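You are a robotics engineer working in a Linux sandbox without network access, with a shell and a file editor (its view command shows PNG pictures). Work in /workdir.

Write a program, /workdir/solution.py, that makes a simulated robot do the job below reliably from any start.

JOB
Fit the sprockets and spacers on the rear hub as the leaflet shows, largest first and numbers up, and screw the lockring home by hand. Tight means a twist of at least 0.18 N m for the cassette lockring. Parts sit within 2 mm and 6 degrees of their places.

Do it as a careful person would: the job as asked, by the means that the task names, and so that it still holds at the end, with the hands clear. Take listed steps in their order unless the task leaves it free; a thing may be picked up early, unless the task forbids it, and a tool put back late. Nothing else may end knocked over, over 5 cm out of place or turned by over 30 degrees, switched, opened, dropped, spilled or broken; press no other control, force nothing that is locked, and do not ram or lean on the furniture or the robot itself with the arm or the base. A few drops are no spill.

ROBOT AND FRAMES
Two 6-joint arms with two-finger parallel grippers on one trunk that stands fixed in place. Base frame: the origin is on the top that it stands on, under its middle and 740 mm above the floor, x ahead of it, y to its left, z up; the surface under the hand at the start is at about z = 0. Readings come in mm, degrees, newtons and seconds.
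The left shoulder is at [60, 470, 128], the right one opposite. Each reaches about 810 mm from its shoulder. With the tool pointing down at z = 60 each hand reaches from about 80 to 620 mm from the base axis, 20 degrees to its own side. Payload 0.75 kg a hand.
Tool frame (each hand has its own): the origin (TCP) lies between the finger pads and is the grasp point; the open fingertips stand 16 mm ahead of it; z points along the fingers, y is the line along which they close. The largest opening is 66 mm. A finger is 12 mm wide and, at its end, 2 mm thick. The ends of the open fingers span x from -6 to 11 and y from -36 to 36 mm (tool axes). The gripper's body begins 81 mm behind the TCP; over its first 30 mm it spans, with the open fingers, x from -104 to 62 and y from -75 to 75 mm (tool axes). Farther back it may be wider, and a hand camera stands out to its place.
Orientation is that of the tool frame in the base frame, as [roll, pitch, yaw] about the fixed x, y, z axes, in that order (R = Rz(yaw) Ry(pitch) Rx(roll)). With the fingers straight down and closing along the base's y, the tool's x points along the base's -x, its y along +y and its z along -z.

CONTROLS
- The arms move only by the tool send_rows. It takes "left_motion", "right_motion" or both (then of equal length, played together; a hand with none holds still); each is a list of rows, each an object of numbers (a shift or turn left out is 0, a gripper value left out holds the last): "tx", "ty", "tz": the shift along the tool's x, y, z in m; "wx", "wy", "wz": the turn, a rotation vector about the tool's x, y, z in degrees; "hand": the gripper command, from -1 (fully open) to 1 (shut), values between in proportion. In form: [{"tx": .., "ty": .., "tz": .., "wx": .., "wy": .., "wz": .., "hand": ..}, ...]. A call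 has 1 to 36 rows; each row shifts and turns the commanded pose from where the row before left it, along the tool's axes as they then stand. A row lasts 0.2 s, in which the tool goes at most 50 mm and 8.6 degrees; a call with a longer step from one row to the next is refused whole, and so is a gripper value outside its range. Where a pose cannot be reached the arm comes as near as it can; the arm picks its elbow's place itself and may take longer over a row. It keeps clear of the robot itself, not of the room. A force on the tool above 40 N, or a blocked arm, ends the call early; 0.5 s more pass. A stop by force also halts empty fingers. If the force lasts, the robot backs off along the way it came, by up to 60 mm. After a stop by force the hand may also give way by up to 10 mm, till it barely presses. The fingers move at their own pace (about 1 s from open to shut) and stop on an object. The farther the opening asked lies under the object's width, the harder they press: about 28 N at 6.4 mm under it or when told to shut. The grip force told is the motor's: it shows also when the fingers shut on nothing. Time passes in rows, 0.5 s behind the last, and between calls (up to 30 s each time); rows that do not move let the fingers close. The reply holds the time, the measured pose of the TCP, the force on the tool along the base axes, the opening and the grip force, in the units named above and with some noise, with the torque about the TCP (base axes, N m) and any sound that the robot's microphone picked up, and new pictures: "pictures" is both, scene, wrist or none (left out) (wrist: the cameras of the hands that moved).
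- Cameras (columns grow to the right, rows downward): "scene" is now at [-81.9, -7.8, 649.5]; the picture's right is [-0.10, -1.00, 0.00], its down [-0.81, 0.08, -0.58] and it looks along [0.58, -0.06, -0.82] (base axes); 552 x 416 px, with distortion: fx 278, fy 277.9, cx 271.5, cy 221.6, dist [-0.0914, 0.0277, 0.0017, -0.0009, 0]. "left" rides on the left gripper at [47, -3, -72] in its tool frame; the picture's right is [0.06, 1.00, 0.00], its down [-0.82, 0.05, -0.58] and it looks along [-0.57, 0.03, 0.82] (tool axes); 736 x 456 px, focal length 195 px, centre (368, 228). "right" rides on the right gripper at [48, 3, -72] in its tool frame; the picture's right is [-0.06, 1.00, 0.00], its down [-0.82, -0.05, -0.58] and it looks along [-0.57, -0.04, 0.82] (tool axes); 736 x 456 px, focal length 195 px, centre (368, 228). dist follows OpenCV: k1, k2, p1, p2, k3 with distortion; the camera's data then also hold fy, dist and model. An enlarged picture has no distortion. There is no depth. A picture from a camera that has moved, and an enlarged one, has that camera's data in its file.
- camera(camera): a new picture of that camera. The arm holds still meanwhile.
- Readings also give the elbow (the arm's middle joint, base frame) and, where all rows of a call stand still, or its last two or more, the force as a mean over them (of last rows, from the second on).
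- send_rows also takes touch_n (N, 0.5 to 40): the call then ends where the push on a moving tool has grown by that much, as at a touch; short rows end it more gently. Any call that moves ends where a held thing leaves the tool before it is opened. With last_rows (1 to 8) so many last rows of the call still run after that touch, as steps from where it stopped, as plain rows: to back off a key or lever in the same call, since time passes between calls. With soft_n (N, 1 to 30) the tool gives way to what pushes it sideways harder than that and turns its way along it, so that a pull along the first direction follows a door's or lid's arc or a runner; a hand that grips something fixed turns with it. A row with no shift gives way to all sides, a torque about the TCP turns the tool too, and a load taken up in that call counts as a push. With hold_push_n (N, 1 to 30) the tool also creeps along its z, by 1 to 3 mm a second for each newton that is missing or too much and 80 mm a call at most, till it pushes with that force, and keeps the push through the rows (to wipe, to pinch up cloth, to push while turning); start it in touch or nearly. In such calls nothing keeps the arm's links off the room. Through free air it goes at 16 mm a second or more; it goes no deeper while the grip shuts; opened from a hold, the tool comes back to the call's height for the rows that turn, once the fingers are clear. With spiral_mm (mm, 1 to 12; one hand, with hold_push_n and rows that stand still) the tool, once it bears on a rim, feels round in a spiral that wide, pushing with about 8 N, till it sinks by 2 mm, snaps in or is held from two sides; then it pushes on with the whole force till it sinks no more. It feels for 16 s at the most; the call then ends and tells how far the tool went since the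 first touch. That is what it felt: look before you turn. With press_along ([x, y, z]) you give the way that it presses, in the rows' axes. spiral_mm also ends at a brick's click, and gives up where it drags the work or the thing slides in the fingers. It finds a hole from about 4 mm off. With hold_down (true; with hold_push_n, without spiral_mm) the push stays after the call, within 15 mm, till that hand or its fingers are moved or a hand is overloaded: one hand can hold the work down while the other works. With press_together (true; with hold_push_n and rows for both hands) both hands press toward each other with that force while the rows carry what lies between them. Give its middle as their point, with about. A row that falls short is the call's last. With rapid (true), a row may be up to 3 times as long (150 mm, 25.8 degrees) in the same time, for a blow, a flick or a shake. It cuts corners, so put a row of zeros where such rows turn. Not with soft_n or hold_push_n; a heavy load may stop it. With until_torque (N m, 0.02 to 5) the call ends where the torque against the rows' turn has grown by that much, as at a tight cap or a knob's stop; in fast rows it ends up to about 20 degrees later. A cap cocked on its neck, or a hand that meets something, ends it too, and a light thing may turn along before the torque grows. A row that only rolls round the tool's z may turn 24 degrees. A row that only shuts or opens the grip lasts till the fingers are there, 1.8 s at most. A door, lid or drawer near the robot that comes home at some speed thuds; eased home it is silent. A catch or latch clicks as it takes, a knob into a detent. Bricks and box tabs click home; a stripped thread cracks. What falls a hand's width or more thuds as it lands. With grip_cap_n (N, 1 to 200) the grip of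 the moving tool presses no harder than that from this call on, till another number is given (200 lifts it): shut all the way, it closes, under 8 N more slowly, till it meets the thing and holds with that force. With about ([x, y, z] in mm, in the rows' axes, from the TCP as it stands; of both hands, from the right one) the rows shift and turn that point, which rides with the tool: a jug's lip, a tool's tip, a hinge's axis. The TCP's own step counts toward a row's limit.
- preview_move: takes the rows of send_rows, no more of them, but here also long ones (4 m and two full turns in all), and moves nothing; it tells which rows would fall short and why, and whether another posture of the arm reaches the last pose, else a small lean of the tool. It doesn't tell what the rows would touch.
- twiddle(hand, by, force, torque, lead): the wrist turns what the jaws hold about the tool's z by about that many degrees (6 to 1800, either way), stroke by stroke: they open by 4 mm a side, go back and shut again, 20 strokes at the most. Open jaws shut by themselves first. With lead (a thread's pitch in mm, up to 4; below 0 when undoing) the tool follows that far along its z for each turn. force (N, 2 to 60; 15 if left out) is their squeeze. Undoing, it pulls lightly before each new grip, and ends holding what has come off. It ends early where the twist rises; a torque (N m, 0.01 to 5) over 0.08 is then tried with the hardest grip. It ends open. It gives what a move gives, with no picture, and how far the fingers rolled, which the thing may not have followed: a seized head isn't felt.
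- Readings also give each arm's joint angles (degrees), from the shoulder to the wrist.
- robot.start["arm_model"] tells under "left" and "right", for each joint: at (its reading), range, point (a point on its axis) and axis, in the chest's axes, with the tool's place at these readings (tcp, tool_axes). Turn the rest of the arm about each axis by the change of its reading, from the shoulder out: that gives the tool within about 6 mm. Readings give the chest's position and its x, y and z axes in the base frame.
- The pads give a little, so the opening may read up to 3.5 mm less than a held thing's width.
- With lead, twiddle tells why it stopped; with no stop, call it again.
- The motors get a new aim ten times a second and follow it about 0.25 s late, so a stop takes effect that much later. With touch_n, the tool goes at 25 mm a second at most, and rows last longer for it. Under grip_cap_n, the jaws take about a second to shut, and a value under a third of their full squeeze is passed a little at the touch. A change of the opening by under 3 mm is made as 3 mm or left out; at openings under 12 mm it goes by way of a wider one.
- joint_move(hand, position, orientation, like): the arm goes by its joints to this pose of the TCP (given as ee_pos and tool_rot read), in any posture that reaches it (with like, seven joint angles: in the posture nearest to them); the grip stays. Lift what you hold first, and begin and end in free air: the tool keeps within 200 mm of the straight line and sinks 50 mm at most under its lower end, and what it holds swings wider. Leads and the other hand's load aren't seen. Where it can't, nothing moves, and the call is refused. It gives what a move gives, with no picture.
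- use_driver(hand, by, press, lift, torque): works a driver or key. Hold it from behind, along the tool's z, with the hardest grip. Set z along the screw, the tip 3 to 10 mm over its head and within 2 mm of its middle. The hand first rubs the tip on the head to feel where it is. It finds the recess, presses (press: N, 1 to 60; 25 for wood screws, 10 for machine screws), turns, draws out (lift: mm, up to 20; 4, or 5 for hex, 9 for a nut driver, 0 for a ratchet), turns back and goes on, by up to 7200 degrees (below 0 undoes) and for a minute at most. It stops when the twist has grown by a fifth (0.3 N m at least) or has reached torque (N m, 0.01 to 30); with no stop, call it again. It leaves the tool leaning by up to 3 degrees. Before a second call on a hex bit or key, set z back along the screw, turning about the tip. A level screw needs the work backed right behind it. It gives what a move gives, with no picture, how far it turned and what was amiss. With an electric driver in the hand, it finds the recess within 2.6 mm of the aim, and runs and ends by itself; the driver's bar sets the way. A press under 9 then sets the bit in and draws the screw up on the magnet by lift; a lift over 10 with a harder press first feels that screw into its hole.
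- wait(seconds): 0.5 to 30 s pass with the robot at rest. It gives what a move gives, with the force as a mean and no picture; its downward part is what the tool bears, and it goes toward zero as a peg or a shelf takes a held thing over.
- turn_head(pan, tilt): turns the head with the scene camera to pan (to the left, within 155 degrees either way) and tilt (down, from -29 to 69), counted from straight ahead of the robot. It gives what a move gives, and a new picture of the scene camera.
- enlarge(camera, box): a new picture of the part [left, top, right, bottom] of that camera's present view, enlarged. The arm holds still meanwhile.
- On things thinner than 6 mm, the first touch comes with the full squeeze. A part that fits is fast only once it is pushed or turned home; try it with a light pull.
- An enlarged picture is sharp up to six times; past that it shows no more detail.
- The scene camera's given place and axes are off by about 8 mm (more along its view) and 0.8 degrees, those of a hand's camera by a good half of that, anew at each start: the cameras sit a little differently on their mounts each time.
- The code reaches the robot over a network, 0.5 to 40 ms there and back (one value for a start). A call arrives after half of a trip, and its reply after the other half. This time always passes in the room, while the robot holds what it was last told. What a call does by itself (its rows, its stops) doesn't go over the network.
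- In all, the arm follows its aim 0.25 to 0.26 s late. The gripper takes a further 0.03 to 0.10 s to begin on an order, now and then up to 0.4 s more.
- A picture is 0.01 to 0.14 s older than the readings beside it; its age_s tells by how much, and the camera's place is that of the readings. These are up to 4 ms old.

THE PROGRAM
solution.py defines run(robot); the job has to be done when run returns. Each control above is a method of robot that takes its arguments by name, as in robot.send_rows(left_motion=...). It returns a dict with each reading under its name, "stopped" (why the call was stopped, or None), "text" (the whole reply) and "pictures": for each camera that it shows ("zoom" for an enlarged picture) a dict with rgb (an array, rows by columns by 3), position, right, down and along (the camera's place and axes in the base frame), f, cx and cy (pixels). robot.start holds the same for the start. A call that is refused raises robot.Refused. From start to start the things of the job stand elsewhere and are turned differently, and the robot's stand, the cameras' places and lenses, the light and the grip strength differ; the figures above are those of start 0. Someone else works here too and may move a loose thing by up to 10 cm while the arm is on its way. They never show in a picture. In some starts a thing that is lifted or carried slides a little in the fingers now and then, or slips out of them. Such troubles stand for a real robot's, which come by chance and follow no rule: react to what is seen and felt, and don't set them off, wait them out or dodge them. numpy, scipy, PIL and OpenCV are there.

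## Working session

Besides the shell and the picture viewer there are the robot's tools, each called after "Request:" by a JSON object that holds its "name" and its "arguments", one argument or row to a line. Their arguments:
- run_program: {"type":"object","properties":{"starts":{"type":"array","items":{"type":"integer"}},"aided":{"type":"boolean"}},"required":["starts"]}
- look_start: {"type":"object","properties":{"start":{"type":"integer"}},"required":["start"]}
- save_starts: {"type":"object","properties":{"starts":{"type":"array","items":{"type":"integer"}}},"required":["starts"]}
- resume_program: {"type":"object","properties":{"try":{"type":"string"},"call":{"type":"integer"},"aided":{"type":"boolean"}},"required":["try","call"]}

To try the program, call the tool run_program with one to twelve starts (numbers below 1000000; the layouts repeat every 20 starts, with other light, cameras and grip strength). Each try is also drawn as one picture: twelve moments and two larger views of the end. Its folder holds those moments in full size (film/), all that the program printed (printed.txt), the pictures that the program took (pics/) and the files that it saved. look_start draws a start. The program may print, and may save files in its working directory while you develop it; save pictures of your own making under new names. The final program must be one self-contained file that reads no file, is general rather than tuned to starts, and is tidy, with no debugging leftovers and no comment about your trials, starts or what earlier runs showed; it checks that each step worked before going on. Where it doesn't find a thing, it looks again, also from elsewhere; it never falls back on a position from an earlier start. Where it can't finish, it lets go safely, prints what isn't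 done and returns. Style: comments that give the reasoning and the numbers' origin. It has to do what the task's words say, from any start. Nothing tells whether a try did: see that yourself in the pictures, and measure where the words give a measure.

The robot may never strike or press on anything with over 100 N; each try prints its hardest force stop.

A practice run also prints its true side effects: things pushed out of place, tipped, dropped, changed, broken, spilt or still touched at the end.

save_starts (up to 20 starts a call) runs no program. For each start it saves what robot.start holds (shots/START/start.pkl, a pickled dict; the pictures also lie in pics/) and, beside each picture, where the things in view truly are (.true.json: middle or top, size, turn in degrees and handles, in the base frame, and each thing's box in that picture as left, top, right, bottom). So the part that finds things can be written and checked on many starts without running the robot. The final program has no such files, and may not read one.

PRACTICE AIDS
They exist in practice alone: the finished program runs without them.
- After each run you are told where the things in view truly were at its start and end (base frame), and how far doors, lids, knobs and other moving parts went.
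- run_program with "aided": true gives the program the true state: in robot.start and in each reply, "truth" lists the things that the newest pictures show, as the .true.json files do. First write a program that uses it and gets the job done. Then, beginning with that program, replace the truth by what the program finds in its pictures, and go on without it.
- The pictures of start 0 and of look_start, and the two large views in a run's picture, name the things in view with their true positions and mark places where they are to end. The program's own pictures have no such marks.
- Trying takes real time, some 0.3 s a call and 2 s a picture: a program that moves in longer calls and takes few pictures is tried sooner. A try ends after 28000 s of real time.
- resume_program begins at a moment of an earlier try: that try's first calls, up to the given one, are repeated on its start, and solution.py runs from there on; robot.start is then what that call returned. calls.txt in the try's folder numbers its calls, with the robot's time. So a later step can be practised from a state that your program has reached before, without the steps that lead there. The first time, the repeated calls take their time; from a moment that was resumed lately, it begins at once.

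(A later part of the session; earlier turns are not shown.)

```bash
cd /workdir && sed -n 1,330p src/h_job.py
```

```text
# ---------------------------------------------------------------------------
# The job
# ---------------------------------------------------------------------------

class Failure(Exception):
    """The job cannot be finished."""


# A held ring waits so far short of a post's axis, beside it and above it, tilted by so many degrees.
POISED = (-2.8, 0, 9, 7)


def steps(corners, counts):
    """The rows of a path through these corners, with so many rows from each to the next."""
    corners = np.array(corners, float)
    return np.vstack([np.linspace(a, b, n + 1)[1:] for a, b, n in zip(corners, corners[1:], counts)])


class Job:
    def __init__(self, robot):
        self.robot = robot
        self.arms = {side: Arm(robot, side) for side in ("right", "left")}
        self.arm = None  # the one at work
        self.parts = cassette()
        self.hub = flat_pose(*HUB_PLACE, HUB_TOP)
        self.board = None  # its pose in the base frame
        self.before = None  # a picture of it from before the part in hand was touched

    def use(self, side):
        """Go on with this arm, the other one standing aside."""
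        if self.arm and self.arm.side != side:
            park(self.arm)
        self.arm = self.arms.get(side)

    def sides(self, preferred):
        return sorted(self.arms, key=lambda side: side != preferred)

    def others(self, part):
        return [other for other in self.parts if other is not part]

    def relief(self, part):
        return Relief(self.others(part), self.board)

    # Finding things

    def scene(self):
        """A picture of the table with both arms out of the way."""
        self.use(None)
        return self.robot.camera(camera="scene")["pictures"]["scene"]

    def survey(self, picture=None):
        """Find the board with the head's camera, then calibrate both hands against it."""
        for pan, tilt in ((0, 55), (0, 45), (25, 55), (-25, 55), (0, 65)):
            picture = picture or self.robot.turn_head(pan=pan, tilt=tilt)["pictures"]["scene"]
            merit, board = find_board(picture)
            picture = None
            # The board scores 0.6 to 0.9, as the arms hide more or less of it.
            if merit < 0.45:
                continue
            for arm in self.arms.values():
                arm.board = board
                park(arm, False)
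            known = []
            for arm in self.arms.values():
                known.append(calibrate(arm))
                park(arm)
            if all(known):
                self.arm, self.board = None, board
                return
        raise Failure("the work board is not found")

    def find(self, part):
        """See where a part is: first where it should be, then all over the board and round it."""
        if apart(part.pose, self.hub) < 60 and self.look_on_hub(part):
            return
        if apart(part.pose, part.home) < 15 and self.look_at_home(part):
            return
        picture = self.scene()
        merit, board = find_board(picture)
        if merit > 0.45 and (apart(board, self.board) > 12 or abs(yaw_of(board) - yaw_of(self.board)) > 5 * DEG):
            self.survey(picture)  # the board itself has been shifted
            if self.look_at_home(part):
                return
        # Where the head's camera sees a change, and within the 10 cm by which someone may have moved the part.
        # Then everywhere, for that camera does not see behind the hub or under other parts.
        places = [(place, 33) for place in changes(self.before, picture, self.board, part)]
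        places.insert(1, (part.home[:2, 3], 105))
        sweep = [np.array([x, y]) for x in (-80, 70) for y in (-220, -110, 0, 110, 220)]
        places += [(place, 84) for place in sorted(sweep, key=lambda place: np.linalg.norm(place - part.pose[:2, 3]))]
        if not any(self.search(part, place, span) for place, span in places):
            raise Failure("the %s is not found" % part.name)

    def hover(self, part, place):
        """Look at a place from just over it, with the hand set to take the part there."""
        self.use(part.side)
        place = flat_pose(*place[:3, 3], yaw_of(part.pose))
        travel(self.arm, part.grip.at(place, self.headings(part, place)[0], 0, 28), hand=hand_for(part.grip.open))
        return self.arm.look_at(apply(place, UP * part.thickness), part.reach + 12)

    def look_at_home(self, part):
        view = self.hover(part, part.home)
        fit = see_at_home(view, part)
        note(view, part.shape, fit, 'located')  # dbg
        if fit.share > 0.62:
            part.pose = flat_pose(*fit.pose[:2, 3], part.home[2, 3], yaw_of(fit.pose))
            return True
        return self.accept(part, view, scattered(part.home, spread((5, 5, 2), (7, 7, 0)), 4000) @ part.home)

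    def look_on_hub(self, part):
        """Look for the part on the hub, from close by and then from high above."""
        return (self.shows_on_hub(part, self.hover(part, self.hub))
                or self.overlook(self.hub[:2, 3], part.side)
                and self.shows_on_hub(part, self.arm.look_at(self.hub[:3, 3], part.reach + 12)))

    def shows_on_hub(self, part, view):
        self.hub = see_hub(view, self.hub)
        fit = see_on_hub(view, part, self.hub)
        note(view, part.shape, fit, 'SEATED', part.seat)  # dbg
        # Seated, a sprocket stands steel on steel and may show only a third of its outline; a wrong
        # fit finds a tenth.  Higher up it may hang askew, so there a free fit has the first say.
        seated = fit.pose[2, 3] < part.seat + 2
        askew = scattered(self.hub, spread((4, 4, 4), (9, 9, 0)), 6000) @ self.hub
        if fit.share < (0.27 if seated else 0.7) and self.accept(part, view, askew):
            return True
        if fit.share < (0.27 if seated else 0.35):
            return False
        part.pose = fit.pose
        return True

    def accept(self, part, view, poses):
        """Take the part to be near one of these poses, if it shows there and is not one of its likes."""
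        fit = see_anyhow(view, part, poses)
        note(view, part.shape, fit, 'anyhow', truth(part))  # dbg
        mistaken = any(np.linalg.norm((fit.pose - other.pose)[:3, 3]) < (2.5 if apart(other.pose, self.hub) < 5 else 12)
                       for other in self.others(part))
        if fit.share < 0.5 or mistaken or not -6 < fit.pose[2, 3] < HUB_TOP + 15:
            return False
        part.pose = fit.pose
        return True

    def overlook(self, place, preferred):
        """Bring a hand's camera high over a place, or as near to that as an arm gets.  True if one does."""
        for share, side in itertools.product((1, 0.8, 0.6), self.sides(preferred)):
            arm = self.arms[side]

            def poses(heading):
                # Leaning this little, the camera sees what is right below it clear of the fingers.
                axes = hand_axes(heading, 10 * DEG, True)
                return [pose(np.r_[share * place, 285] - axes @ arm.mount[:3, 3], axes)]
            try:
                heading = heading_for(arm, poses, azimuth(arm, place) if share == 1 else np.arctan2(*place[::-1]))
                if Relief([], self.board).clearance(*poses(heading), 66) > 0:
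                    self.use(side)
                    travel(arm, *poses(heading), hand=-1.0)
                    return True
            except Trouble:
                pass
        return False

    def search(self, part, place, span):
        """Look for the part within `span` mm of a place."""
        own = part.side if abs(place[1]) < 60 else "left" if place[1] > 0 else "right"
        if not self.overlook(place, own):
            return False
        relief = self.relief(part)
        ground = np.r_[place, min(relief.under(place), RIB_TOP)]
        if apply(inverse(self.arm.tool() @ self.arm.seat()), ground)[2] < 60:
            return False
        view = self.arm.look_at(ground, span + part.reach + 10)
        ROBOT.note('overview', cam=view.camera, place=place, span=span, board=self.board, part=part.name, truth=truth(part), others=[p.pose for p in self.parts], hidden=view.hidden > 0)  # dbg
        stacks = resting_poses(part, place, span, relief)
        poses = np.vstack(stacks)
        merit = np.concatenate([view.score(part.rough, stack, 3.2 * view.scale(ground)) for stack in stacks])
        for other in self.others(part):
            merit[apart(poses, other.pose) < 9] = -np.inf
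        for _ in range(2):
            best = poses[merit.argmax()]
            near = apart(poses, best) < 12
            if self.accept(part, self.arm.look_at(best[:3, 3], part.reach + 15), poses[near]):
                return True
            merit[near] = -np.inf
        return False

    # Taking and leaving

    def headings(self, part, place):
        """The hand's headings for taking the part at a place and for putting it on the hub."""
        arm, grip = self.arm, part.grip

        def at_place(heading):
            return [grip.at(place, heading), aloft(grip.at(place, heading))]

        def at_hub(heading):
            hold = Hold(grip, np.eye(4), heading)
            return [hold.over(self.hub, 0, 0, -7, 0), hold.over(self.hub, 0, 0, 24, 9)]
        on_hub = apart(place, self.hub) < 15
        if isinstance(part, Lockring):
            # On the hub the wrist is near one end of its range, so that a whole stroke lies ahead.
            # On the mat, at -40 degrees, the cassette stands in a corner of the gripper's cross.
            second = azimuth(arm, HUB_PLACE) + 75 * DEG
            return second if on_hub else heading_for(arm, at_place, -40 * DEG), second
        # The arm gives most evenly when it slides the part at this angle to its own plane.
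        preferred = azimuth(arm, HUB_PLACE) + arm.sign * 36 * DEG
        if part.teeth:
            turned = yaw_of(place)
            second = heading_for(arm, lambda heading: at_place(heading + turned) + at_hub(heading), preferred)
            return second + turned, second
        second = heading_for(arm, at_hub, preferred)
        # At -8 degrees the fingers pass between the ribs that carry a spacer.
        return second if on_hub else heading_for(arm, at_place, -8 * DEG), second

    def take(self, part, grip, heading):
        """Come down on the part and shut the fingers."""
        arm = self.arm

        def at(ahead, above):
            return grip.at(part.pose, heading, ahead, above)
        if grip.wedged:
            settle(arm, at(7, 22), 1.0, 3)
            settle(arm, at(7, 0), 1.2, 1.2)
            arm.through([at(ahead, 0) for ahead in np.linspace(6, -2.5, 8)])
        else:
            settle(arm, at(0, 11), 1.0, 3)
            settle(arm, at(0, 0), 1.2, 1.0)
        arm.grip(0)
        part.hold = Hold(grip, part.pose, heading)
        part.hold.ring = inverse(arm.tool()) @ part.pose

    def watch(self, part):
        """See that the part is still in the fingers, and how it lies there."""
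        arm, hold = self.arm, part.hold
        if not self.holds(part):
            raise Trouble("the fingers are not holding the %s" % part.name)
        guess = arm.tool() @ hold.ring
        view = arm.look_at(guess[:3, 3], part.reach + 8)
        fit = see_in_hand(view, part, guess, arm.tool() @ pose(hold.grip.pad))
        note(view, part.shape, fit, 'held', 'moved', twist_between(guess, fit.pose) / spread(1, 1), arm.opening)  # dbg
        if fit.share > 0.45:
            spin = 0.0 if part.teeth else yaw_of(inverse(fit.pose) @ guess)
            hold.ring = inverse(arm.tool()) @ fit.pose @ flat_pose(0, 0, 0, spin)
        return view

    def pick(self, part, heading, fussy):
        """Take the part in its proper grip and lift it.  A doubtful grip is given up before lifting."""
        arm, grip = self.arm, part.grip
        self.take(part, grip, heading)
        self.watch(part)
        slip = inverse(part.hold.meant) @ part.hold.ring
        log('   grip: depth %.1f tilt %.1f' % (slip[2, 3], tilt_of(slip) / DEG), arm.opening)  # dbg
        # A wedged part squirts out where the fingers have shut more than 0.7 mm farther.
        if grip.wedged and arm.opening < grip.width - 0.7:
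            raise Trouble("the %s is not wedged deep enough" % part.name)
        if fussy and not grip.wedged and not (grip.play[0] < slip[2, 3] < grip.play[1] and tilt_of(slip) < 5 * DEG):
            raise Trouble("the %s sits badly in the fingers" % part.name)
        arm.move(raised(arm.tool(), 25), 10)
        rise(arm)
        self.watch(part)
        if fussy and not grip.wedged and (inverse(part.hold.meant) @ part.hold.ring)[2, 3] < grip.play[0] - 1:
            raise Trouble("the %s has slid down in the fingers" % part.name)

    def let_go(self, part):
        arm, hold = self.arm, part.hold
        part.pose, part.hold = arm.tool() @ hold.ring, None
        arm.grip(min(hold.grip.width + 8, 66))
        if hold.grip.wedged:
            arm.move(pose(turn(UP * (yaw_of(part.pose) + hold.bearing)) @ [8, 0, 0]) @ arm.tool(), 10)
        arm.move(raised(arm.tool(), 25), 10)
        if hold.grip.wedged:
            # The fingers cannot open any wider, so it may have stayed wedged between them.
            guess = arm.tool() @ hold.ring
            fit = Fit([(arm.look_at(guess[:3, 3], part.reach + 8), part.shape)], guess, spread(3, 6), REACHES)
            log('  wedged still? %.2f' % fit.share)  # dbg
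            if fit.share > 0.5:
                part.hold = hold
                arm.grip(0)
                raise Trouble("the %s sticks in the fingers" % part.name)

    def rest_for(self, part, arm, hold, relief):
        """A pose on top of its peg (for the lockring, on the mat) that the hand can bring the part to, or None."""
        place = np.r_[part.home[:2, 3], PEG_TOP if part.home[2, 3] == RIB_TOP else BOARD_TOP]
        for heading in (-8,) if part.teeth else sorted(range(-188, 172, 30), key=abs):
            post = part.post(place, heading * DEG - hold.bearing)
            tool = hold.over(post, 0, 0, 0, 0)
            if (relief.clearance(tool, hold.grip.width + 8) > -1
                    and reaches(arm, [tool, aloft(hold.over(post, 0, 0, 0, 7))], 3 * DEG)):
                return post
        return None

    def put_back(self, part):
        """Set the held part down in its own place."""
        arm, hold = self.arm, part.hold
        post, swung = self.rest_for(part, arm, hold, self.relief(part)), False
        if post is None:
            # It has swung too far in the fingers to be levelled; setting it down swings it back.
            hold.ring, swung = pose(hold.ring[:3, 3], hold.meant[:3, :3]), True
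            post = self.rest_for(part, arm, hold, self.relief(part))
        if post is None:
            raise Trouble("the %s cannot be brought back" % part.name)
        travel(arm, hold.over(post, 0, 0, 25, 0))
        if not swung:
            self.watch(part)
        if post[2, 3] < PEG_TOP:
            arm.move(hold.over(post, 0, 0, 6, 0), 5)
            arm.through([hold.over(post, 0, 0, above, 0) for above in np.linspace(5, -2, 6)])
        elif hold.grip.side and not part.teeth:
            # The finger in a spacer's bore would stand on the peg; the wide bore drops over it by itself.
            settle(arm, hold.over(post, 0, 0, 2, 0), 1.0, 1.0)
        else:
            arm.move(hold.over(post, *POISED), 5)
            self.slide_on(part, post)
        log('  put back', fmt(hold.against(post, arm.tool())))  # dbg
        self.let_go(part)

    def stray_grip(self, part):
        """The arm, grip and heading that clear the surroundings best and let the part be brought home."""
        relief = self.relief(part)

        def merit(grip, heading):
            clear = min(relief.clearance(grip.at(part.pose, heading, 0, above), grip.open) for above in (0, 10, 25))
            return min(clear, 1.0) - tilt_of(grip.at(part.pose, heading) @ pose(axes=np.diag([1, -1, -1])))
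        choices = [(merit(grip, heading), grip, heading) for grip in part.stray_grips() for heading in np.arange(0, 360, 15) * DEG]
        for worth, grip, heading in sorted(choices, key=lambda choice: -choice[0]):
            for side in self.sides(part.side):
                arm, goal = self.arms[side], grip.at(part.pose, heading)
                if (worth > -4 and reaches(arm, [goal, aloft(grip.at(part.pose, heading, 0, 30))], 5 * DEG)
                        and self.rest_for(part, arm, Hold(grip, part.pose, heading), relief) is not None):
                    log('  stray grip', side, fmt(grip.tool), 'heading %.0f merit %.1f' % (heading / DEG, worth))  # dbg
                    return arm, grip, heading
```

```bash
cd /workdir && sed -n 330,640p src/h_job.py; cat dev/log.py dev/x22.py dev/faces.py dev/rl.py dev/x19.py dev/ed.py
```

```text
                    return arm, grip, heading
        raise Failure("the %s lies where the hand cannot take it" % part.name)

    def fetch(self, part):
        """Bring a part that has strayed back to its place, where it can be taken in the proper grip."""
        for _ in range(3):
            arm, grip, heading = self.stray_grip(part)
            self.use(arm.side)
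            travel(arm, grip.at(part.pose, heading, 0, 30), hand=hand_for(grip.open))
            before = part.pose
            poses = scattered(before, spread(3, (10, 10, 0)), 4000) @ before
            if not self.accept(part, arm.look_at(before[:3, 3], part.reach + 12), poses):
                raise Trouble("the %s is not where it seemed to be" % part.name)
            change = inverse(before) @ part.pose
            if np.linalg.norm(change[:3, 3]) < 4 and tilt_of(change) < 6 * DEG:
                break
        self.take(part, grip, heading)
        log('  taken', arm.opening, arm.force, fmt(inverse(grip.at(part.pose, heading)) @ arm.tool()))  # dbg
        arm.move(grip.at(part.pose, heading, 0, 25), 10)
        self.watch(part)
        self.put_back(part)

    def free(self, part):
        """After a step has broken off, get the hand empty without letting the part fall, and rise."""
        for set_down in (self.take_back, self.take_back, self.lower, None):
            try:
                if part.hold and set_down and self.holds(part):
                    set_down(part)
                if part.hold:
                    self.let_go(part)
                if self.arm:
                    rise(self.arm)
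                return
            except Trouble as trouble:
                log('  free:', trouble)  # dbg
        raise Failure("the hand does not come free")

    def take_back(self, part):
        """Put the held part back, unless it is not lifted yet or hangs on the hub."""
        self.watch(part)
        held = self.arm.tool() @ part.hold.ring
        hangs = apart(held, self.hub) < 3 and held[2, 3] < HUB_TOP + 2
        if held[2, 3] > part.hold.taken_at + 6 and not hangs:
            self.put_back(part)

    def lower(self, part):
        """Lower the held part to whatever is under it."""
        arm, relief = self.arm, self.relief(part)
        underside = apply(arm.tool() @ part.hold.ring, part.underside())
        gap = min(np.min(underside[:, 2] - relief.under(underside)), relief.clearance(arm.tool(), arm.opening))
        if gap > 2:
            arm.move(raised(arm.tool(), 1 - gap), 15)

    def holds(self, part):
        width = part.hold.grip.width
        return abs(self.arm.opening - width) < min(4.0, 0.6 * width)

    # Putting parts on the hub

    def slide_on(self, part, post):
        """Work the held part, poised over a post, down onto it.

        The bore has but tenths of a millimetre of play on the hub, less than the arm can aim for.
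        So the part comes down tilted and short of the axis, and is slid on until the low side of
        its bore nests against the post and it sinks.  Then it is levelled and stirred down.
        """
        arm, hold, command = self.arm, part.hold, POISED

        def press(corners, counts):
            nonlocal command
            arm.through([hold.over(post, *row) for row in steps([command] + corners, counts)])
            command = corners[-1]
            log('  press ', fmt(hold.against(post, arm.tool())), np.array(command), arm.force)  # dbg
            return hold.against(post, arm.tool())[:3, 3]
        x, y, z = press([(POISED[0], 0, -4, 7)], [7])
        # Friction holds the part 2 to 4 mm behind the command, so each push makes up for the last.
        ahead, across = -0.8, 0.0
        for tilt in (7, 6, 4.5, 3, 1.5):
            if z < -2.5 or x > 1.5:
                break
            ahead = min(ahead + max(0.6 - x, 0.8), 6.5)
            across = np.clip(across - 1.2 * (y - np.clip(y, -0.4, 0.4)), -3, 3)
            x, y, z = press([(ahead, across, -4, tilt)], [6 if tilt == 7 else 4])
        depth = -7
        for stir in (1, 2.5, 1.5):
            x, y = np.clip((x, y), -1, 1)
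            x, y, z = press([(x + 1, y, depth + 1, 0), (x, y + stir, depth + 0.5, 0), (x - stir, y, depth, 0),
                             (x, y - stir, depth, 0), (x, y, depth, 0)], [4, 3, 3, 3, 2])
            if z < -2.5:
                break
            # The joints' friction may take up most of the push.  A part held by its wall bears no more.
            if arm.force[2] < 7 and not hold.grip.side:
                depth -= 4

    def thread(self, part, heading):
        """Get the held part over the top of the hub."""
        arm, hold = self.arm, part.hold

        def post():
            return part.post(self.hub[:3, 3], heading - hold.bearing)
        travel(arm, hold.over(post(), POISED[0], 0, 24, POISED[3]))
        for _ in range(5):
            log('  attempt ')  # dbg
            arm.move(hold.over(post(), *POISED), 5)
            self.hub = see_hub(self.watch(part), self.hub)
            self.slide_on(part, post())
            self.watch(part)
            where = hold.against(post(), arm.tool())
            if where[2, 3] < -1.7:
                log('  on', fmt(where))  # dbg
                return
            if hold.grip.side and tilt_of(where) > 3.5 * DEG and np.linalg.norm(where[:2, 3]) < 1.5:
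                log('  cocked', fmt(where))  # dbg
                return  # it is cocked on the hub; pulling would strip it from the fingers, pressing frees it
            self.lift_off(part)
            if tilt_of(inverse(hold.meant) @ hold.ring) > 15 * DEG:
                break
        arm.move(raised(arm.tool(), 10), 10)
        raise Trouble("the %s does not go on" % part.name)

    def lift_off(self, part):
        """Lift the held part off the hub's top, rocking it if it has caught there."""
        arm, hold = self.arm, part.hold
        for rock in (0, 2, 3):
            start = arm.tool() @ hold.ring
            arm.through([raised(start, 12 * t) @ pose(axes=turn(np.r_[polar(rock * DEG, 12 * t), 0])) @ inverse(hold.ring)
                         for t in np.linspace(0.1, 1, 10)])
            if (arm.tool() @ hold.ring)[2, 3] > HUB_TOP + 3:
                return
            self.watch(part)
        raise Trouble("the %s sticks on the hub" % part.name)

    def press_home(self, part):
        """Press down a part that hangs on the hub, with a fingertip on either side and one on its high side."""
        self.use(part.side)
        arm = self.arm
        opening = np.clip(2 * part.radius - 12, 36.5, 62)
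        grip = Grip((-4, 0, part.thickness), opening, 10)
        level = flat_pose(*self.hub[:2, 3], part.pose[2, 3])
        heading = azimuth(arm, HUB_PLACE)
        if tilt_of(part.pose) > 2 * DEG:
            heading += wrapped(np.arctan2(part.pose[1, 2], part.pose[0, 2]) + np.pi / 2 - heading, np.pi)
        heading = heading_for(arm, lambda heading: [grip.at(level, heading, 0, above) for above in (-8, 40)], heading)
        travel(arm, grip.at(level, heading, 0, 20), hand=hand_for(opening))
        settle(arm, grip.at(level, heading, 0, 10), 0.7, 3)
        corners = [(0, 0, 10, 0), (0, 0, -5, 0), (1.5, 0, -7, 5), (0, 1.5, -7, 0), (-1.5, 0, -8, -5), (0, -1.5, -8, 0), (0, 0, -8, 0)]
        arm.through([grip.at(flat_pose(x, y, z) @ level, heading + twist * DEG)
                     for x, y, z, twist in steps(corners, [10, 3, 3, 3, 3, 2])])
        log('  pressed home', tips_of(arm.tool()), arm.force)  # dbg
        arm.move(raised(arm.tool(), 30), 10)

    def fit(self, part):
        """Get a sprocket or spacer onto its seat, from wherever it is."""
        self.before, pressed = self.scene(), False
        for attempt in range(14):
            log('== ' if attempt == 0 else '-- ', part.name, truth(part))  # dbg
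            try:
                self.find(part)
                on_hub, height = apart(part.pose, self.hub) < 3, part.pose[2, 3]
                if on_hub and height < part.seat + 2 and tilt_of(part.pose) < 4 * DEG:
                    part.pose = flat_pose(*self.hub[:2, 3], part.seat)
                    return
                if on_hub and (not pressed or height < HUB_TOP - 6):
                    pressed = True
                    self.press_home(part)
                elif self.handy(part):
                    pressed = False
                    self.use(part.side)
                    first, second = self.headings(part, part.pose)
                    travel(self.arm, part.grip.at(part.pose, first, 0, 28), hand=hand_for(part.grip.open))
                    self.pick(part, first, attempt < 3)
                    self.thread(part, second)
                    self.let_go(part)
                else:
                    self.fetch(part)
            except Trouble as trouble:
                log('TROUBLE', trouble)  # dbg
                self.free(part)
        raise Failure("the %s does not get onto its seat" % part.name)

    def handy(self, part):
        """Whether the part lies so that its proper grip can take it."""
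        return min(apart(part.pose, self.hub), apart(part.pose, part.home)) < 7 and tilt_of(part.pose) < 12 * DEG

    # The lockring

    def start_ring(self, ring):
        """Set the held lockring on the hub and stir it, pressing, until it is centred in the thread."""
        arm, hold = self.arm, ring.hold
        post = flat_pose(*self.hub[:3, 3], self.headings(ring, self.hub)[1] - hold.bearing)
        travel(arm, hold.over(post, 0, 0, 5.5, 0))
        self.watch(ring)
        # The wrist turns it about its own axis, so it has to sit square in the fingers.
        if tilt_of(inverse(hold.meant) @ hold.ring) > 5 * DEG:
            raise Trouble("the lockring has slid askew in the fingers")
        settle(arm, hold.over(post, 0, 0, 4, 0), 0.5, 1.5)
        corners = [(0, 0, 4), (0, 0, -4), (1.5, 0, -5), (0, 1.5, -5), (-1.5, 0, -5), (0, -1.5, -5), (0, 0, -5)]
        arm.through([hold.over(post, *row, 0) for row in steps(corners, [14, 2, 2, 2, 2, 2])])
        log('  down ', fmt(hold.against(post, arm.tool())), arm.force)  # dbg

    def unsnag(self):
        """Pressed down, the lockring may snag short of home.  Eased back and pulled with some 7 N, it passes."""
        arm = self.arm
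        arm.roll(6, 2)
        start = arm.tool()
        for lift in (3, 5, 7, 9):
            arm.through([raised(start, lift)])
            log('  pull  ', lift, arm.force, tips_of(arm.tool()))  # dbg
            if arm.force[2] < -7:
                return

    def strain(self, limit, twist):
        """Turn on in small steps, the wrist no farther than `limit`.  True once three have needed that twist."""
        arm = self.arm
        width, strained = arm.opening, 0
        for _ in range(12):
            # Fingers that slip round for long walk off the ring.
            if strained == 3 or arm.q[5] < limit or abs(arm.opening - width) > 1:
                break
            if arm.roll(-4, 1, rest=3):
                raise Trouble("the hand was stopped while tightening")
            strained += arm.reply[arm.side + "_moment"][2] > twist
            log('  tight ', '%.0f' % ((arm.q[5] - limit) / DEG - 155), arm.reply['left_moment'], arm.force, arm.opening)  # dbg
        return strained == 3

    def stroke(self, ring, last):
        """Turn the held lockring clockwise as far as it goes, let go and turn back.  True if it stood firm."""
        arm, firm = self.arm, False
        start = arm.q[5]
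        if arm.roll(-160, 5, until_torque=0.15):
            log('  stop   ', '%.0f' % ((arm.q[5] - start) / DEG), arm.force, arm.reply['left_moment'], arm.opening)  # dbg
            # A pull uses up some of the fingers' friction, so the last twist is given without.  As read,
            # it includes the wrist's own friction, under 0.1 N m, on top of the 0.18 N m asked for.
            if not last:
                self.unsnag()
            firm = self.strain(start - 155 * DEG, 0.28 if last else 0.2)
        log('  turned ', '%.0f' % ((arm.q[5] - start) / DEG), arm.force, arm.reply['left_moment'], arm.opening)  # dbg
        ring.pose, ring.hold = flat_pose(*(arm.tool() @ ring.hold.ring)[:3, 3]), None
        arm.relax()
        arm.grip(50)
        arm.move(raised(arm.tool(), 6), 10)
        arm.roll((start - arm.aim[5]) / DEG, 20)
        return firm

    def lock(self, ring):
        """Screw the lockring home.  A stroke of 160 degrees takes it 0.47 mm down; it has some 5 mm to go."""
        self.before, firm, in_view = self.scene(), 0, False
        for attempt in range(40):
            log('== ' if attempt == 0 else '-- ', ring.name, truth(ring))  # dbg
            try:
                if not (in_view and self.see_ring(ring)):
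                    self.find(ring)
                in_view = False
                caught = apart(ring.pose, self.hub) < 3 and ring.pose[2, 3] < HUB_TOP - 1.2
                # A snag feels like home, so the ring has to stand firm in three grips running.
                if firm == 3:
                    if caught and ring.pose[2, 3] < ring.seat + 2:
                        return
                    raise Failure("the lockring has gone tight before it is home")
                if not self.handy(ring):
                    self.fetch(ring)
                    continue
                self.use(ring.side)
                heading = self.headings(ring, ring.pose)[0]
                if caught:
                    ring.pose = flat_pose(*ring.pose[:3, 3])
                    travel(self.arm, ring.grip.at(ring.pose, heading, 0, 6), hand=hand_for(50))
                    settle(self.arm, ring.grip.at(ring.pose, heading), 1.0, 1.5)
                    self.arm.grip(0)
                    ring.hold = Hold(ring.grip, ring.pose, heading)
                    log('  grip ', tips_of(self.arm.tool()), self.arm.opening)  # dbg
                    if abs(self.arm.opening - ring.grip.width) > 2:
                        raise Trouble("the fingers have missed the lockring")
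                else:
                    travel(self.arm, ring.grip.at(ring.pose, heading, 0, 28), hand=hand_for(ring.grip.open))
                    self.pick(ring, heading, attempt < 3)
                    self.start_ring(ring)
                firm = firm + 1 if self.stroke(ring, firm == 2) else 0
                in_view = True
            except Trouble as trouble:
                log('TROUBLE', trouble)  # dbg
                self.free(ring)
        raise Failure("the lockring does not get tight")

    def see_ring(self, ring):
        """See the lockring from where a stroke has left the hand."""
        view = self.arm.look_at(self.hub[:3, 3], 35)
        self.hub = see_hub(view, self.hub)
        fit = see_on_hub(view, ring, self.hub)
        note(view, ring.shape, fit, 'ring')  # dbg
        if fit.share > 0.45:
            ring.pose = fit.pose
        return fit.share > 0.45


def whole(robot):
    job = Job(robot)
    *stack, ring = job.parts
    try:
        job.survey(robot.start["pictures"]["scene"])
        for part in stack:
            job.fit(part)
        job.lock(ring)
    finally:
        if job.arm:
            park(job.arm)

import pickle, time, traceback, base64
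np.set_printoptions(precision=2, suppress=True, linewidth=170)
class Logged:
    def __init__(s, robot):
        s.r = robot; s.start = robot.start; s.Refused = robot.Refused; s.log = []; s.truth = {}; s.spacers = []; s.hook = None; s.add('start', {}, robot.start); s.notes = []
    def add(s, name, k, r):
        r = dict(r)
        T = r.get('truth') or []
        for t in T: s.truth[t['name']] = t
        if any('spacer' in t['name'] for t in T): s.spacers = [t for t in T if 'spacer' in t['name']]
        if r.get('pictures'): r['pictures'] = {c: dict(p, rgb=cv2.imencode('.png', np.ascontiguousarray(p['rgb']))[1]) for c, p in r['pictures'].items()}
        s.log.append((name, k, r))
    def __getattr__(s, name):
        def f(**k):
            if s.hook: k = s.hook(name, k)
            r = getattr(s.r, name)(**k); s.add(name, k, r); return r
        return f
    def note(s, kind, **k): s.notes.append((len(s.log) - 1, kind, k))
    def save(s): pickle.dump((s.log, s.notes), open('log.pkl', 'wb'))
def truth(part):
    T = ROBOT.truth
    if 'cassette work board' not in T: return ''
    key = {'17': 'seventeen', '15': 'fifteen', '13': 'thirteen', 'co': 'collared', 'lo': 'lockring', 'sp': 'cluster'}.get(part.name[:2])
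    b = np.array(T['cassette work board']['centre']) * [1, 1, 0]
    ts = [t for n, t in T.items() if key in n] if key else ROBOT.spacers
    return 'TRUE ' + ' '.join('(%d %d %d y%d t%d)' % (*(t['centre'] - b), t['yaw'] + 90, t['tilt']) for t in ts)
def fmt(T): return '[%.2f %.2f %.2f | %.1f %.1f %.1f]' % (*T[:3, 3], *(turn_vector(T @ flat_pose(0, 0, 0, -yaw_of(T)))[:2] / DEG if 0 else turn_vector((T @ flat_pose(0, 0, 0, -yaw_of(T)))[:3, :3])[:2] / DEG), yaw_of(T) / DEG)
LINES = []
def log(*a): LINES.append('%3d ' % (len(ROBOT.log) - 1) + ' '.join(map(str, a)))
def note(view, shape, fit, tag, *more):
    ROBOT.note('fit', cam=view.camera, shape=[(e.points, e.along, e.wall) for e in shape], pose=fit.pose, tag=tag, share=fit.share); log(' %-8s' % tag, fmt(fit.pose), 'sh %.2f' % fit.share, *more)
def run(robot):
    global ROBOT
    ROBOT = r = Logged(robot)
    try: experiment(r); log('DONE')
    except (Trouble, Failure) as e: log('FAILED', e)
    except Exception: log(traceback.format_exc()[-900:])
    finally: r.save(); open('lines.txt', 'w').write('\n'.join(LINES) + '\n'); print(LINES[-1])
def snapshot(job):
    return pickle.dumps(dict(arms={s: {k: v for k, v in a.__dict__.items() if k not in ('robot', 'reply')} for s, a in job.arms.items()}, side=job.arm and job.arm.side,
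                             poses=[p.pose for p in job.parts], hub=job.hub, board=job.board))
def restore(robot, blob):
    d = pickle.loads(blob); job = Job.__new__(Job); job.robot = robot; job.parts = cassette(); job.arms = {}
    for s, a in d['arms'].items():
        job.arms[s] = arm = Arm.__new__(Arm); arm.__dict__.update(a); arm.robot = robot; arm.take(robot.start)
    job.arm = job.arms.get(d['side']); job.hub, job.board = d['hub'], d['board']
    for p, T in zip(job.parts, d['poses']): p.pose = T
    return job
def trimmed(arm, goal, lever):
    """joint values near the present ones, the shoulder still"""
    free = [0, 2, 3, 4, 5]
    def misses(d):
        q = arm.q.copy(); q[free] += d; T = arm.tool(q)
        return np.r_[tips_of(T) - tips_of(goal), lever * twist_between(T, goal)[3:]]
    q = arm.q.copy(); q[free] += least_squares(misses, np.zeros(5)).x
    return q
def experiment(robot):
    arm = Arm(robot, 'left'); r = Arm(robot, 'right'); park(r, False)
    rng = np.random.default_rng(1); LAG = Arm.LAG.copy()
    for place, head, lean, ca in (((476, 121, 159), 75, 0, False), ((300, 110, 170), 75, 0, False), ((200, 200, 110), 36, 28, True)):
        goal0 = tips_at(place, hand_axes(azimuth(arm, place) + head * DEG, lean * DEG, ca))
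        arm.go(arm.swing(arm.posture(overhead(arm, goal0)))); log('q', arm.solve(goal0, arm.q) / DEG)
        for mode in ('old', 'trim', 'trim-half'):
            E = []
            for k in range(6):
                goal = pose(rng.normal(size=3) * [1, 1, 0.5]) @ goal0
                arm.move(pose(np.r_[rng.normal(size=2), 9]) @ goal, 15)
                arm.move(goal, 4); e = [tips_of(arm.tool()) - tips_of(goal)]
                for it in range(3):
                    if mode == 'old': arm.move(goal, 4)
                    else:
                        arm.LAG = LAG * (np.array([1, 1, .5, .5, .5, .5]) if mode == 'trim-half' else 1)
                        arm.go([trimmed(arm, goal, 40)]); arm.LAG = LAG
                    e.append(tips_of(arm.tool()) - tips_of(goal))
                arm.send([], rest=5); e.append(tips_of(arm.tool()) - tips_of(goal)); E.append(e)
            E = np.array(E)
            log('%-9s' % mode, 'z', np.sqrt((E[..., 2] ** 2).mean(0)), 'xy', np.sqrt((E[..., :2] ** 2).sum(-1).mean(0)), 'ang %.1f' % (np.linalg.norm(twist_between(arm.tool(), goal)[3:]) / DEG))
        rise(arm)
    for l in LINES: print(l)
exec(open('/workdir/dev/rl.py').read())
import os
P=cassette(); out=[]
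for d in sorted(sum([glob.glob(f'/workdir/runs/{r}*') for r in ('033','035','038','039','046')],[])):
    L,N,rb=load(os.path.basename(d))
    for i,k,n in N:
        if k=='fit' and n['tag'] in('located','anyhow') and n['share']>0.6:
            part=[p for p in P if p.teeth and len(p.shape)==len(n['shape']) and p.shape[0].points.shape==n['shape'][0][0].shape]
            if part and 'zoom' in (L[i][2].get('pictures') or {}):
                pic=L[i][2]['pictures']['zoom']
                j=max(j for j in range(i) if 'left_opening' in L[j][2])
                out.append((os.path.basename(d),i,n['tag'],P.index(part[0]),pic,n['cam'],n['pose']))
pickle.dump(out,open('/tmp/faces.pkl','wb')); print(len(out))
ims=[]
for idx in (0,2,4,6,7):
    sel=[o for o in out if o[3]==idx and o[2]=='located']; row=[]
    for o in sel[::max(1,len(sel)//8)][:8]:
        v=View(o[4],o[5]); p=P[idx]; g=np.linspace(-1,1,180)*p.radius
        x,y=np.meshgrid(g,-g); row.append(v.colour(v.project(apply(o[6],np.dstack([x,y,0*x+p.thickness])))))
    ims.append(np.hstack(row+[row[0]*0]*(8-len(row))))
cv2.imwrite('/tmp/a.png',np.vstack(ims)[...,::-1])
import pickle,time,sys,glob
exec(''.join(open(f).read() for f in sorted(glob.glob('/workdir/src/[a-z]_*.py'))))
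np.set_printoptions(precision=2,suppress=True,linewidth=190)
class Rb: pass
def load(run):
    L,N=pickle.load(open(glob.glob(f'/workdir/runs/{run}*/log.pkl')[0],'rb'))
    for nm,k,r in L:
        for c,p in (r.get('pictures') or {}).items(): p['rgb']=cv2.imdecode(p['rgb'],1)
    rb=Rb();rb.start=L[0][2]
    return L,N,rb
def sheet(ims,cols=2,out='/tmp/a.png',w=736,gamma=1):
    ims=[cv2.resize((255*(np.clip(i,0,255)/255.)**gamma).astype(np.uint8),(w,w*456//736),interpolation=cv2.INTER_AREA) for i in ims]
    ims+=[ims[0]*0]*(-len(ims)%cols)
    cv2.imwrite(out,np.vstack([np.hstack(ims[j:j+cols]) for j in range(0,len(ims),cols)])[...,::-1])
def overlay(v,shape,T,img=None,col=(0,255,0)):
    img=v.rgb.astype(np.uint8).copy() if img is None else img
    for e in shape:
        px,n,ok=v.trace(e.outline(apply(inverse(T),v.camera[:3,3])),e.along,T)
        for u in px[ok]: cv2.circle(img,(int(round(u[0]*16)),int(round(u[1]*16))),14,col,-1,cv2.LINE_AA,4)
    return img
def state(N,name,rb=None):
    i,t,k=[n for n in N if n[1]=='state' and n[2]['name']==name][-1]
    arms=[]
    for d in pickle.loads(k['arms']):
        a=Arm.__new__(Arm);a.__dict__.update(d);arms.append(a)
    return i,arms,pickle.loads(k['more'])
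def true_pose(part, job):
    job.scene(); return truth(part)
def experiment(robot):
    job = Job(robot); job.survey(robot.start["pictures"]["scene"])
    rng = np.random.default_rng(int(abs(robot.start['left_ee_pos'][0]) * 1000))
    for k in ORDER:
        part = job.parts[k]; log('== ', part.name)
        try:
            job.find(part)
            first, second = job.headings(part, part.pose)
            travel(job.arm, part.grip.at(part.pose, first, 0, 28), hand=hand_for(part.grip.open))
            job.pick(part, first, False)
            arm, hold = job.arm, part.hold
            goal = hold.over(part.post(job.hub[:3, 3], second - hold.bearing), -2.8, 0, 24, 7)
            path = arm.swing(arm.posture(aloft(goal)))
            def hook(name, kw):
                robot.hook = None
                rows = kw[arm.side + '_motion']; rows[rng.integers(0, max(1, len(rows) - 4))]['hand'] = -1.0
                if part.grip.wedged: rows[0]['tx'] = rows[0]['tx']
                return kw
            robot.hook = hook
            try: arm.go(path)
            except Trouble as t: log('TROUBLE', t)
            if part.grip.wedged and job.holds(part): log('still wedged'); arm.grip(0); job.put_back(part); continue
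            part.pose, part.hold = arm.tool() @ hold.ring, None
            log('DROPPED from', fmt(part.pose), true_pose(part, job))
        except Trouble as t:
            log('TROUBLE', t, truth(part)); job.free(part)
        try:
            for n in range(5):
                try:
                    job.find(part); log('FOUND', fmt(part.pose), truth(part))
                    if apart(part.pose, part.home) < 7 and job.handy(part): log('RECOVERED'); break
                    if apart(part.pose, job.hub) < 3 and part.pose[2, 3] < 148: log('ON HUB'); break
                    job.fetch(part)
                except Trouble as t:
                    log('TROUBLE', t, truth(part)); job.free(part)
        except Failure as f: log('GAVE UP', f, true_pose(part, job))
    job.use(None)
ORDER = (1, 4, 6, 7, 8, 5, 0)
def edit(p, pairs):
    p='/workdir/src/'+p; s=open(p).read()
    for a,b in pairs:
        if isinstance(a,tuple):
            i=s.index(a[0]); j=s.index(a[1],i); s=s[:i]+b+s[j:]
        else:
            assert a in s,(p,a); s=s.replace(a,b)
    open(p,'w').write(s)
```

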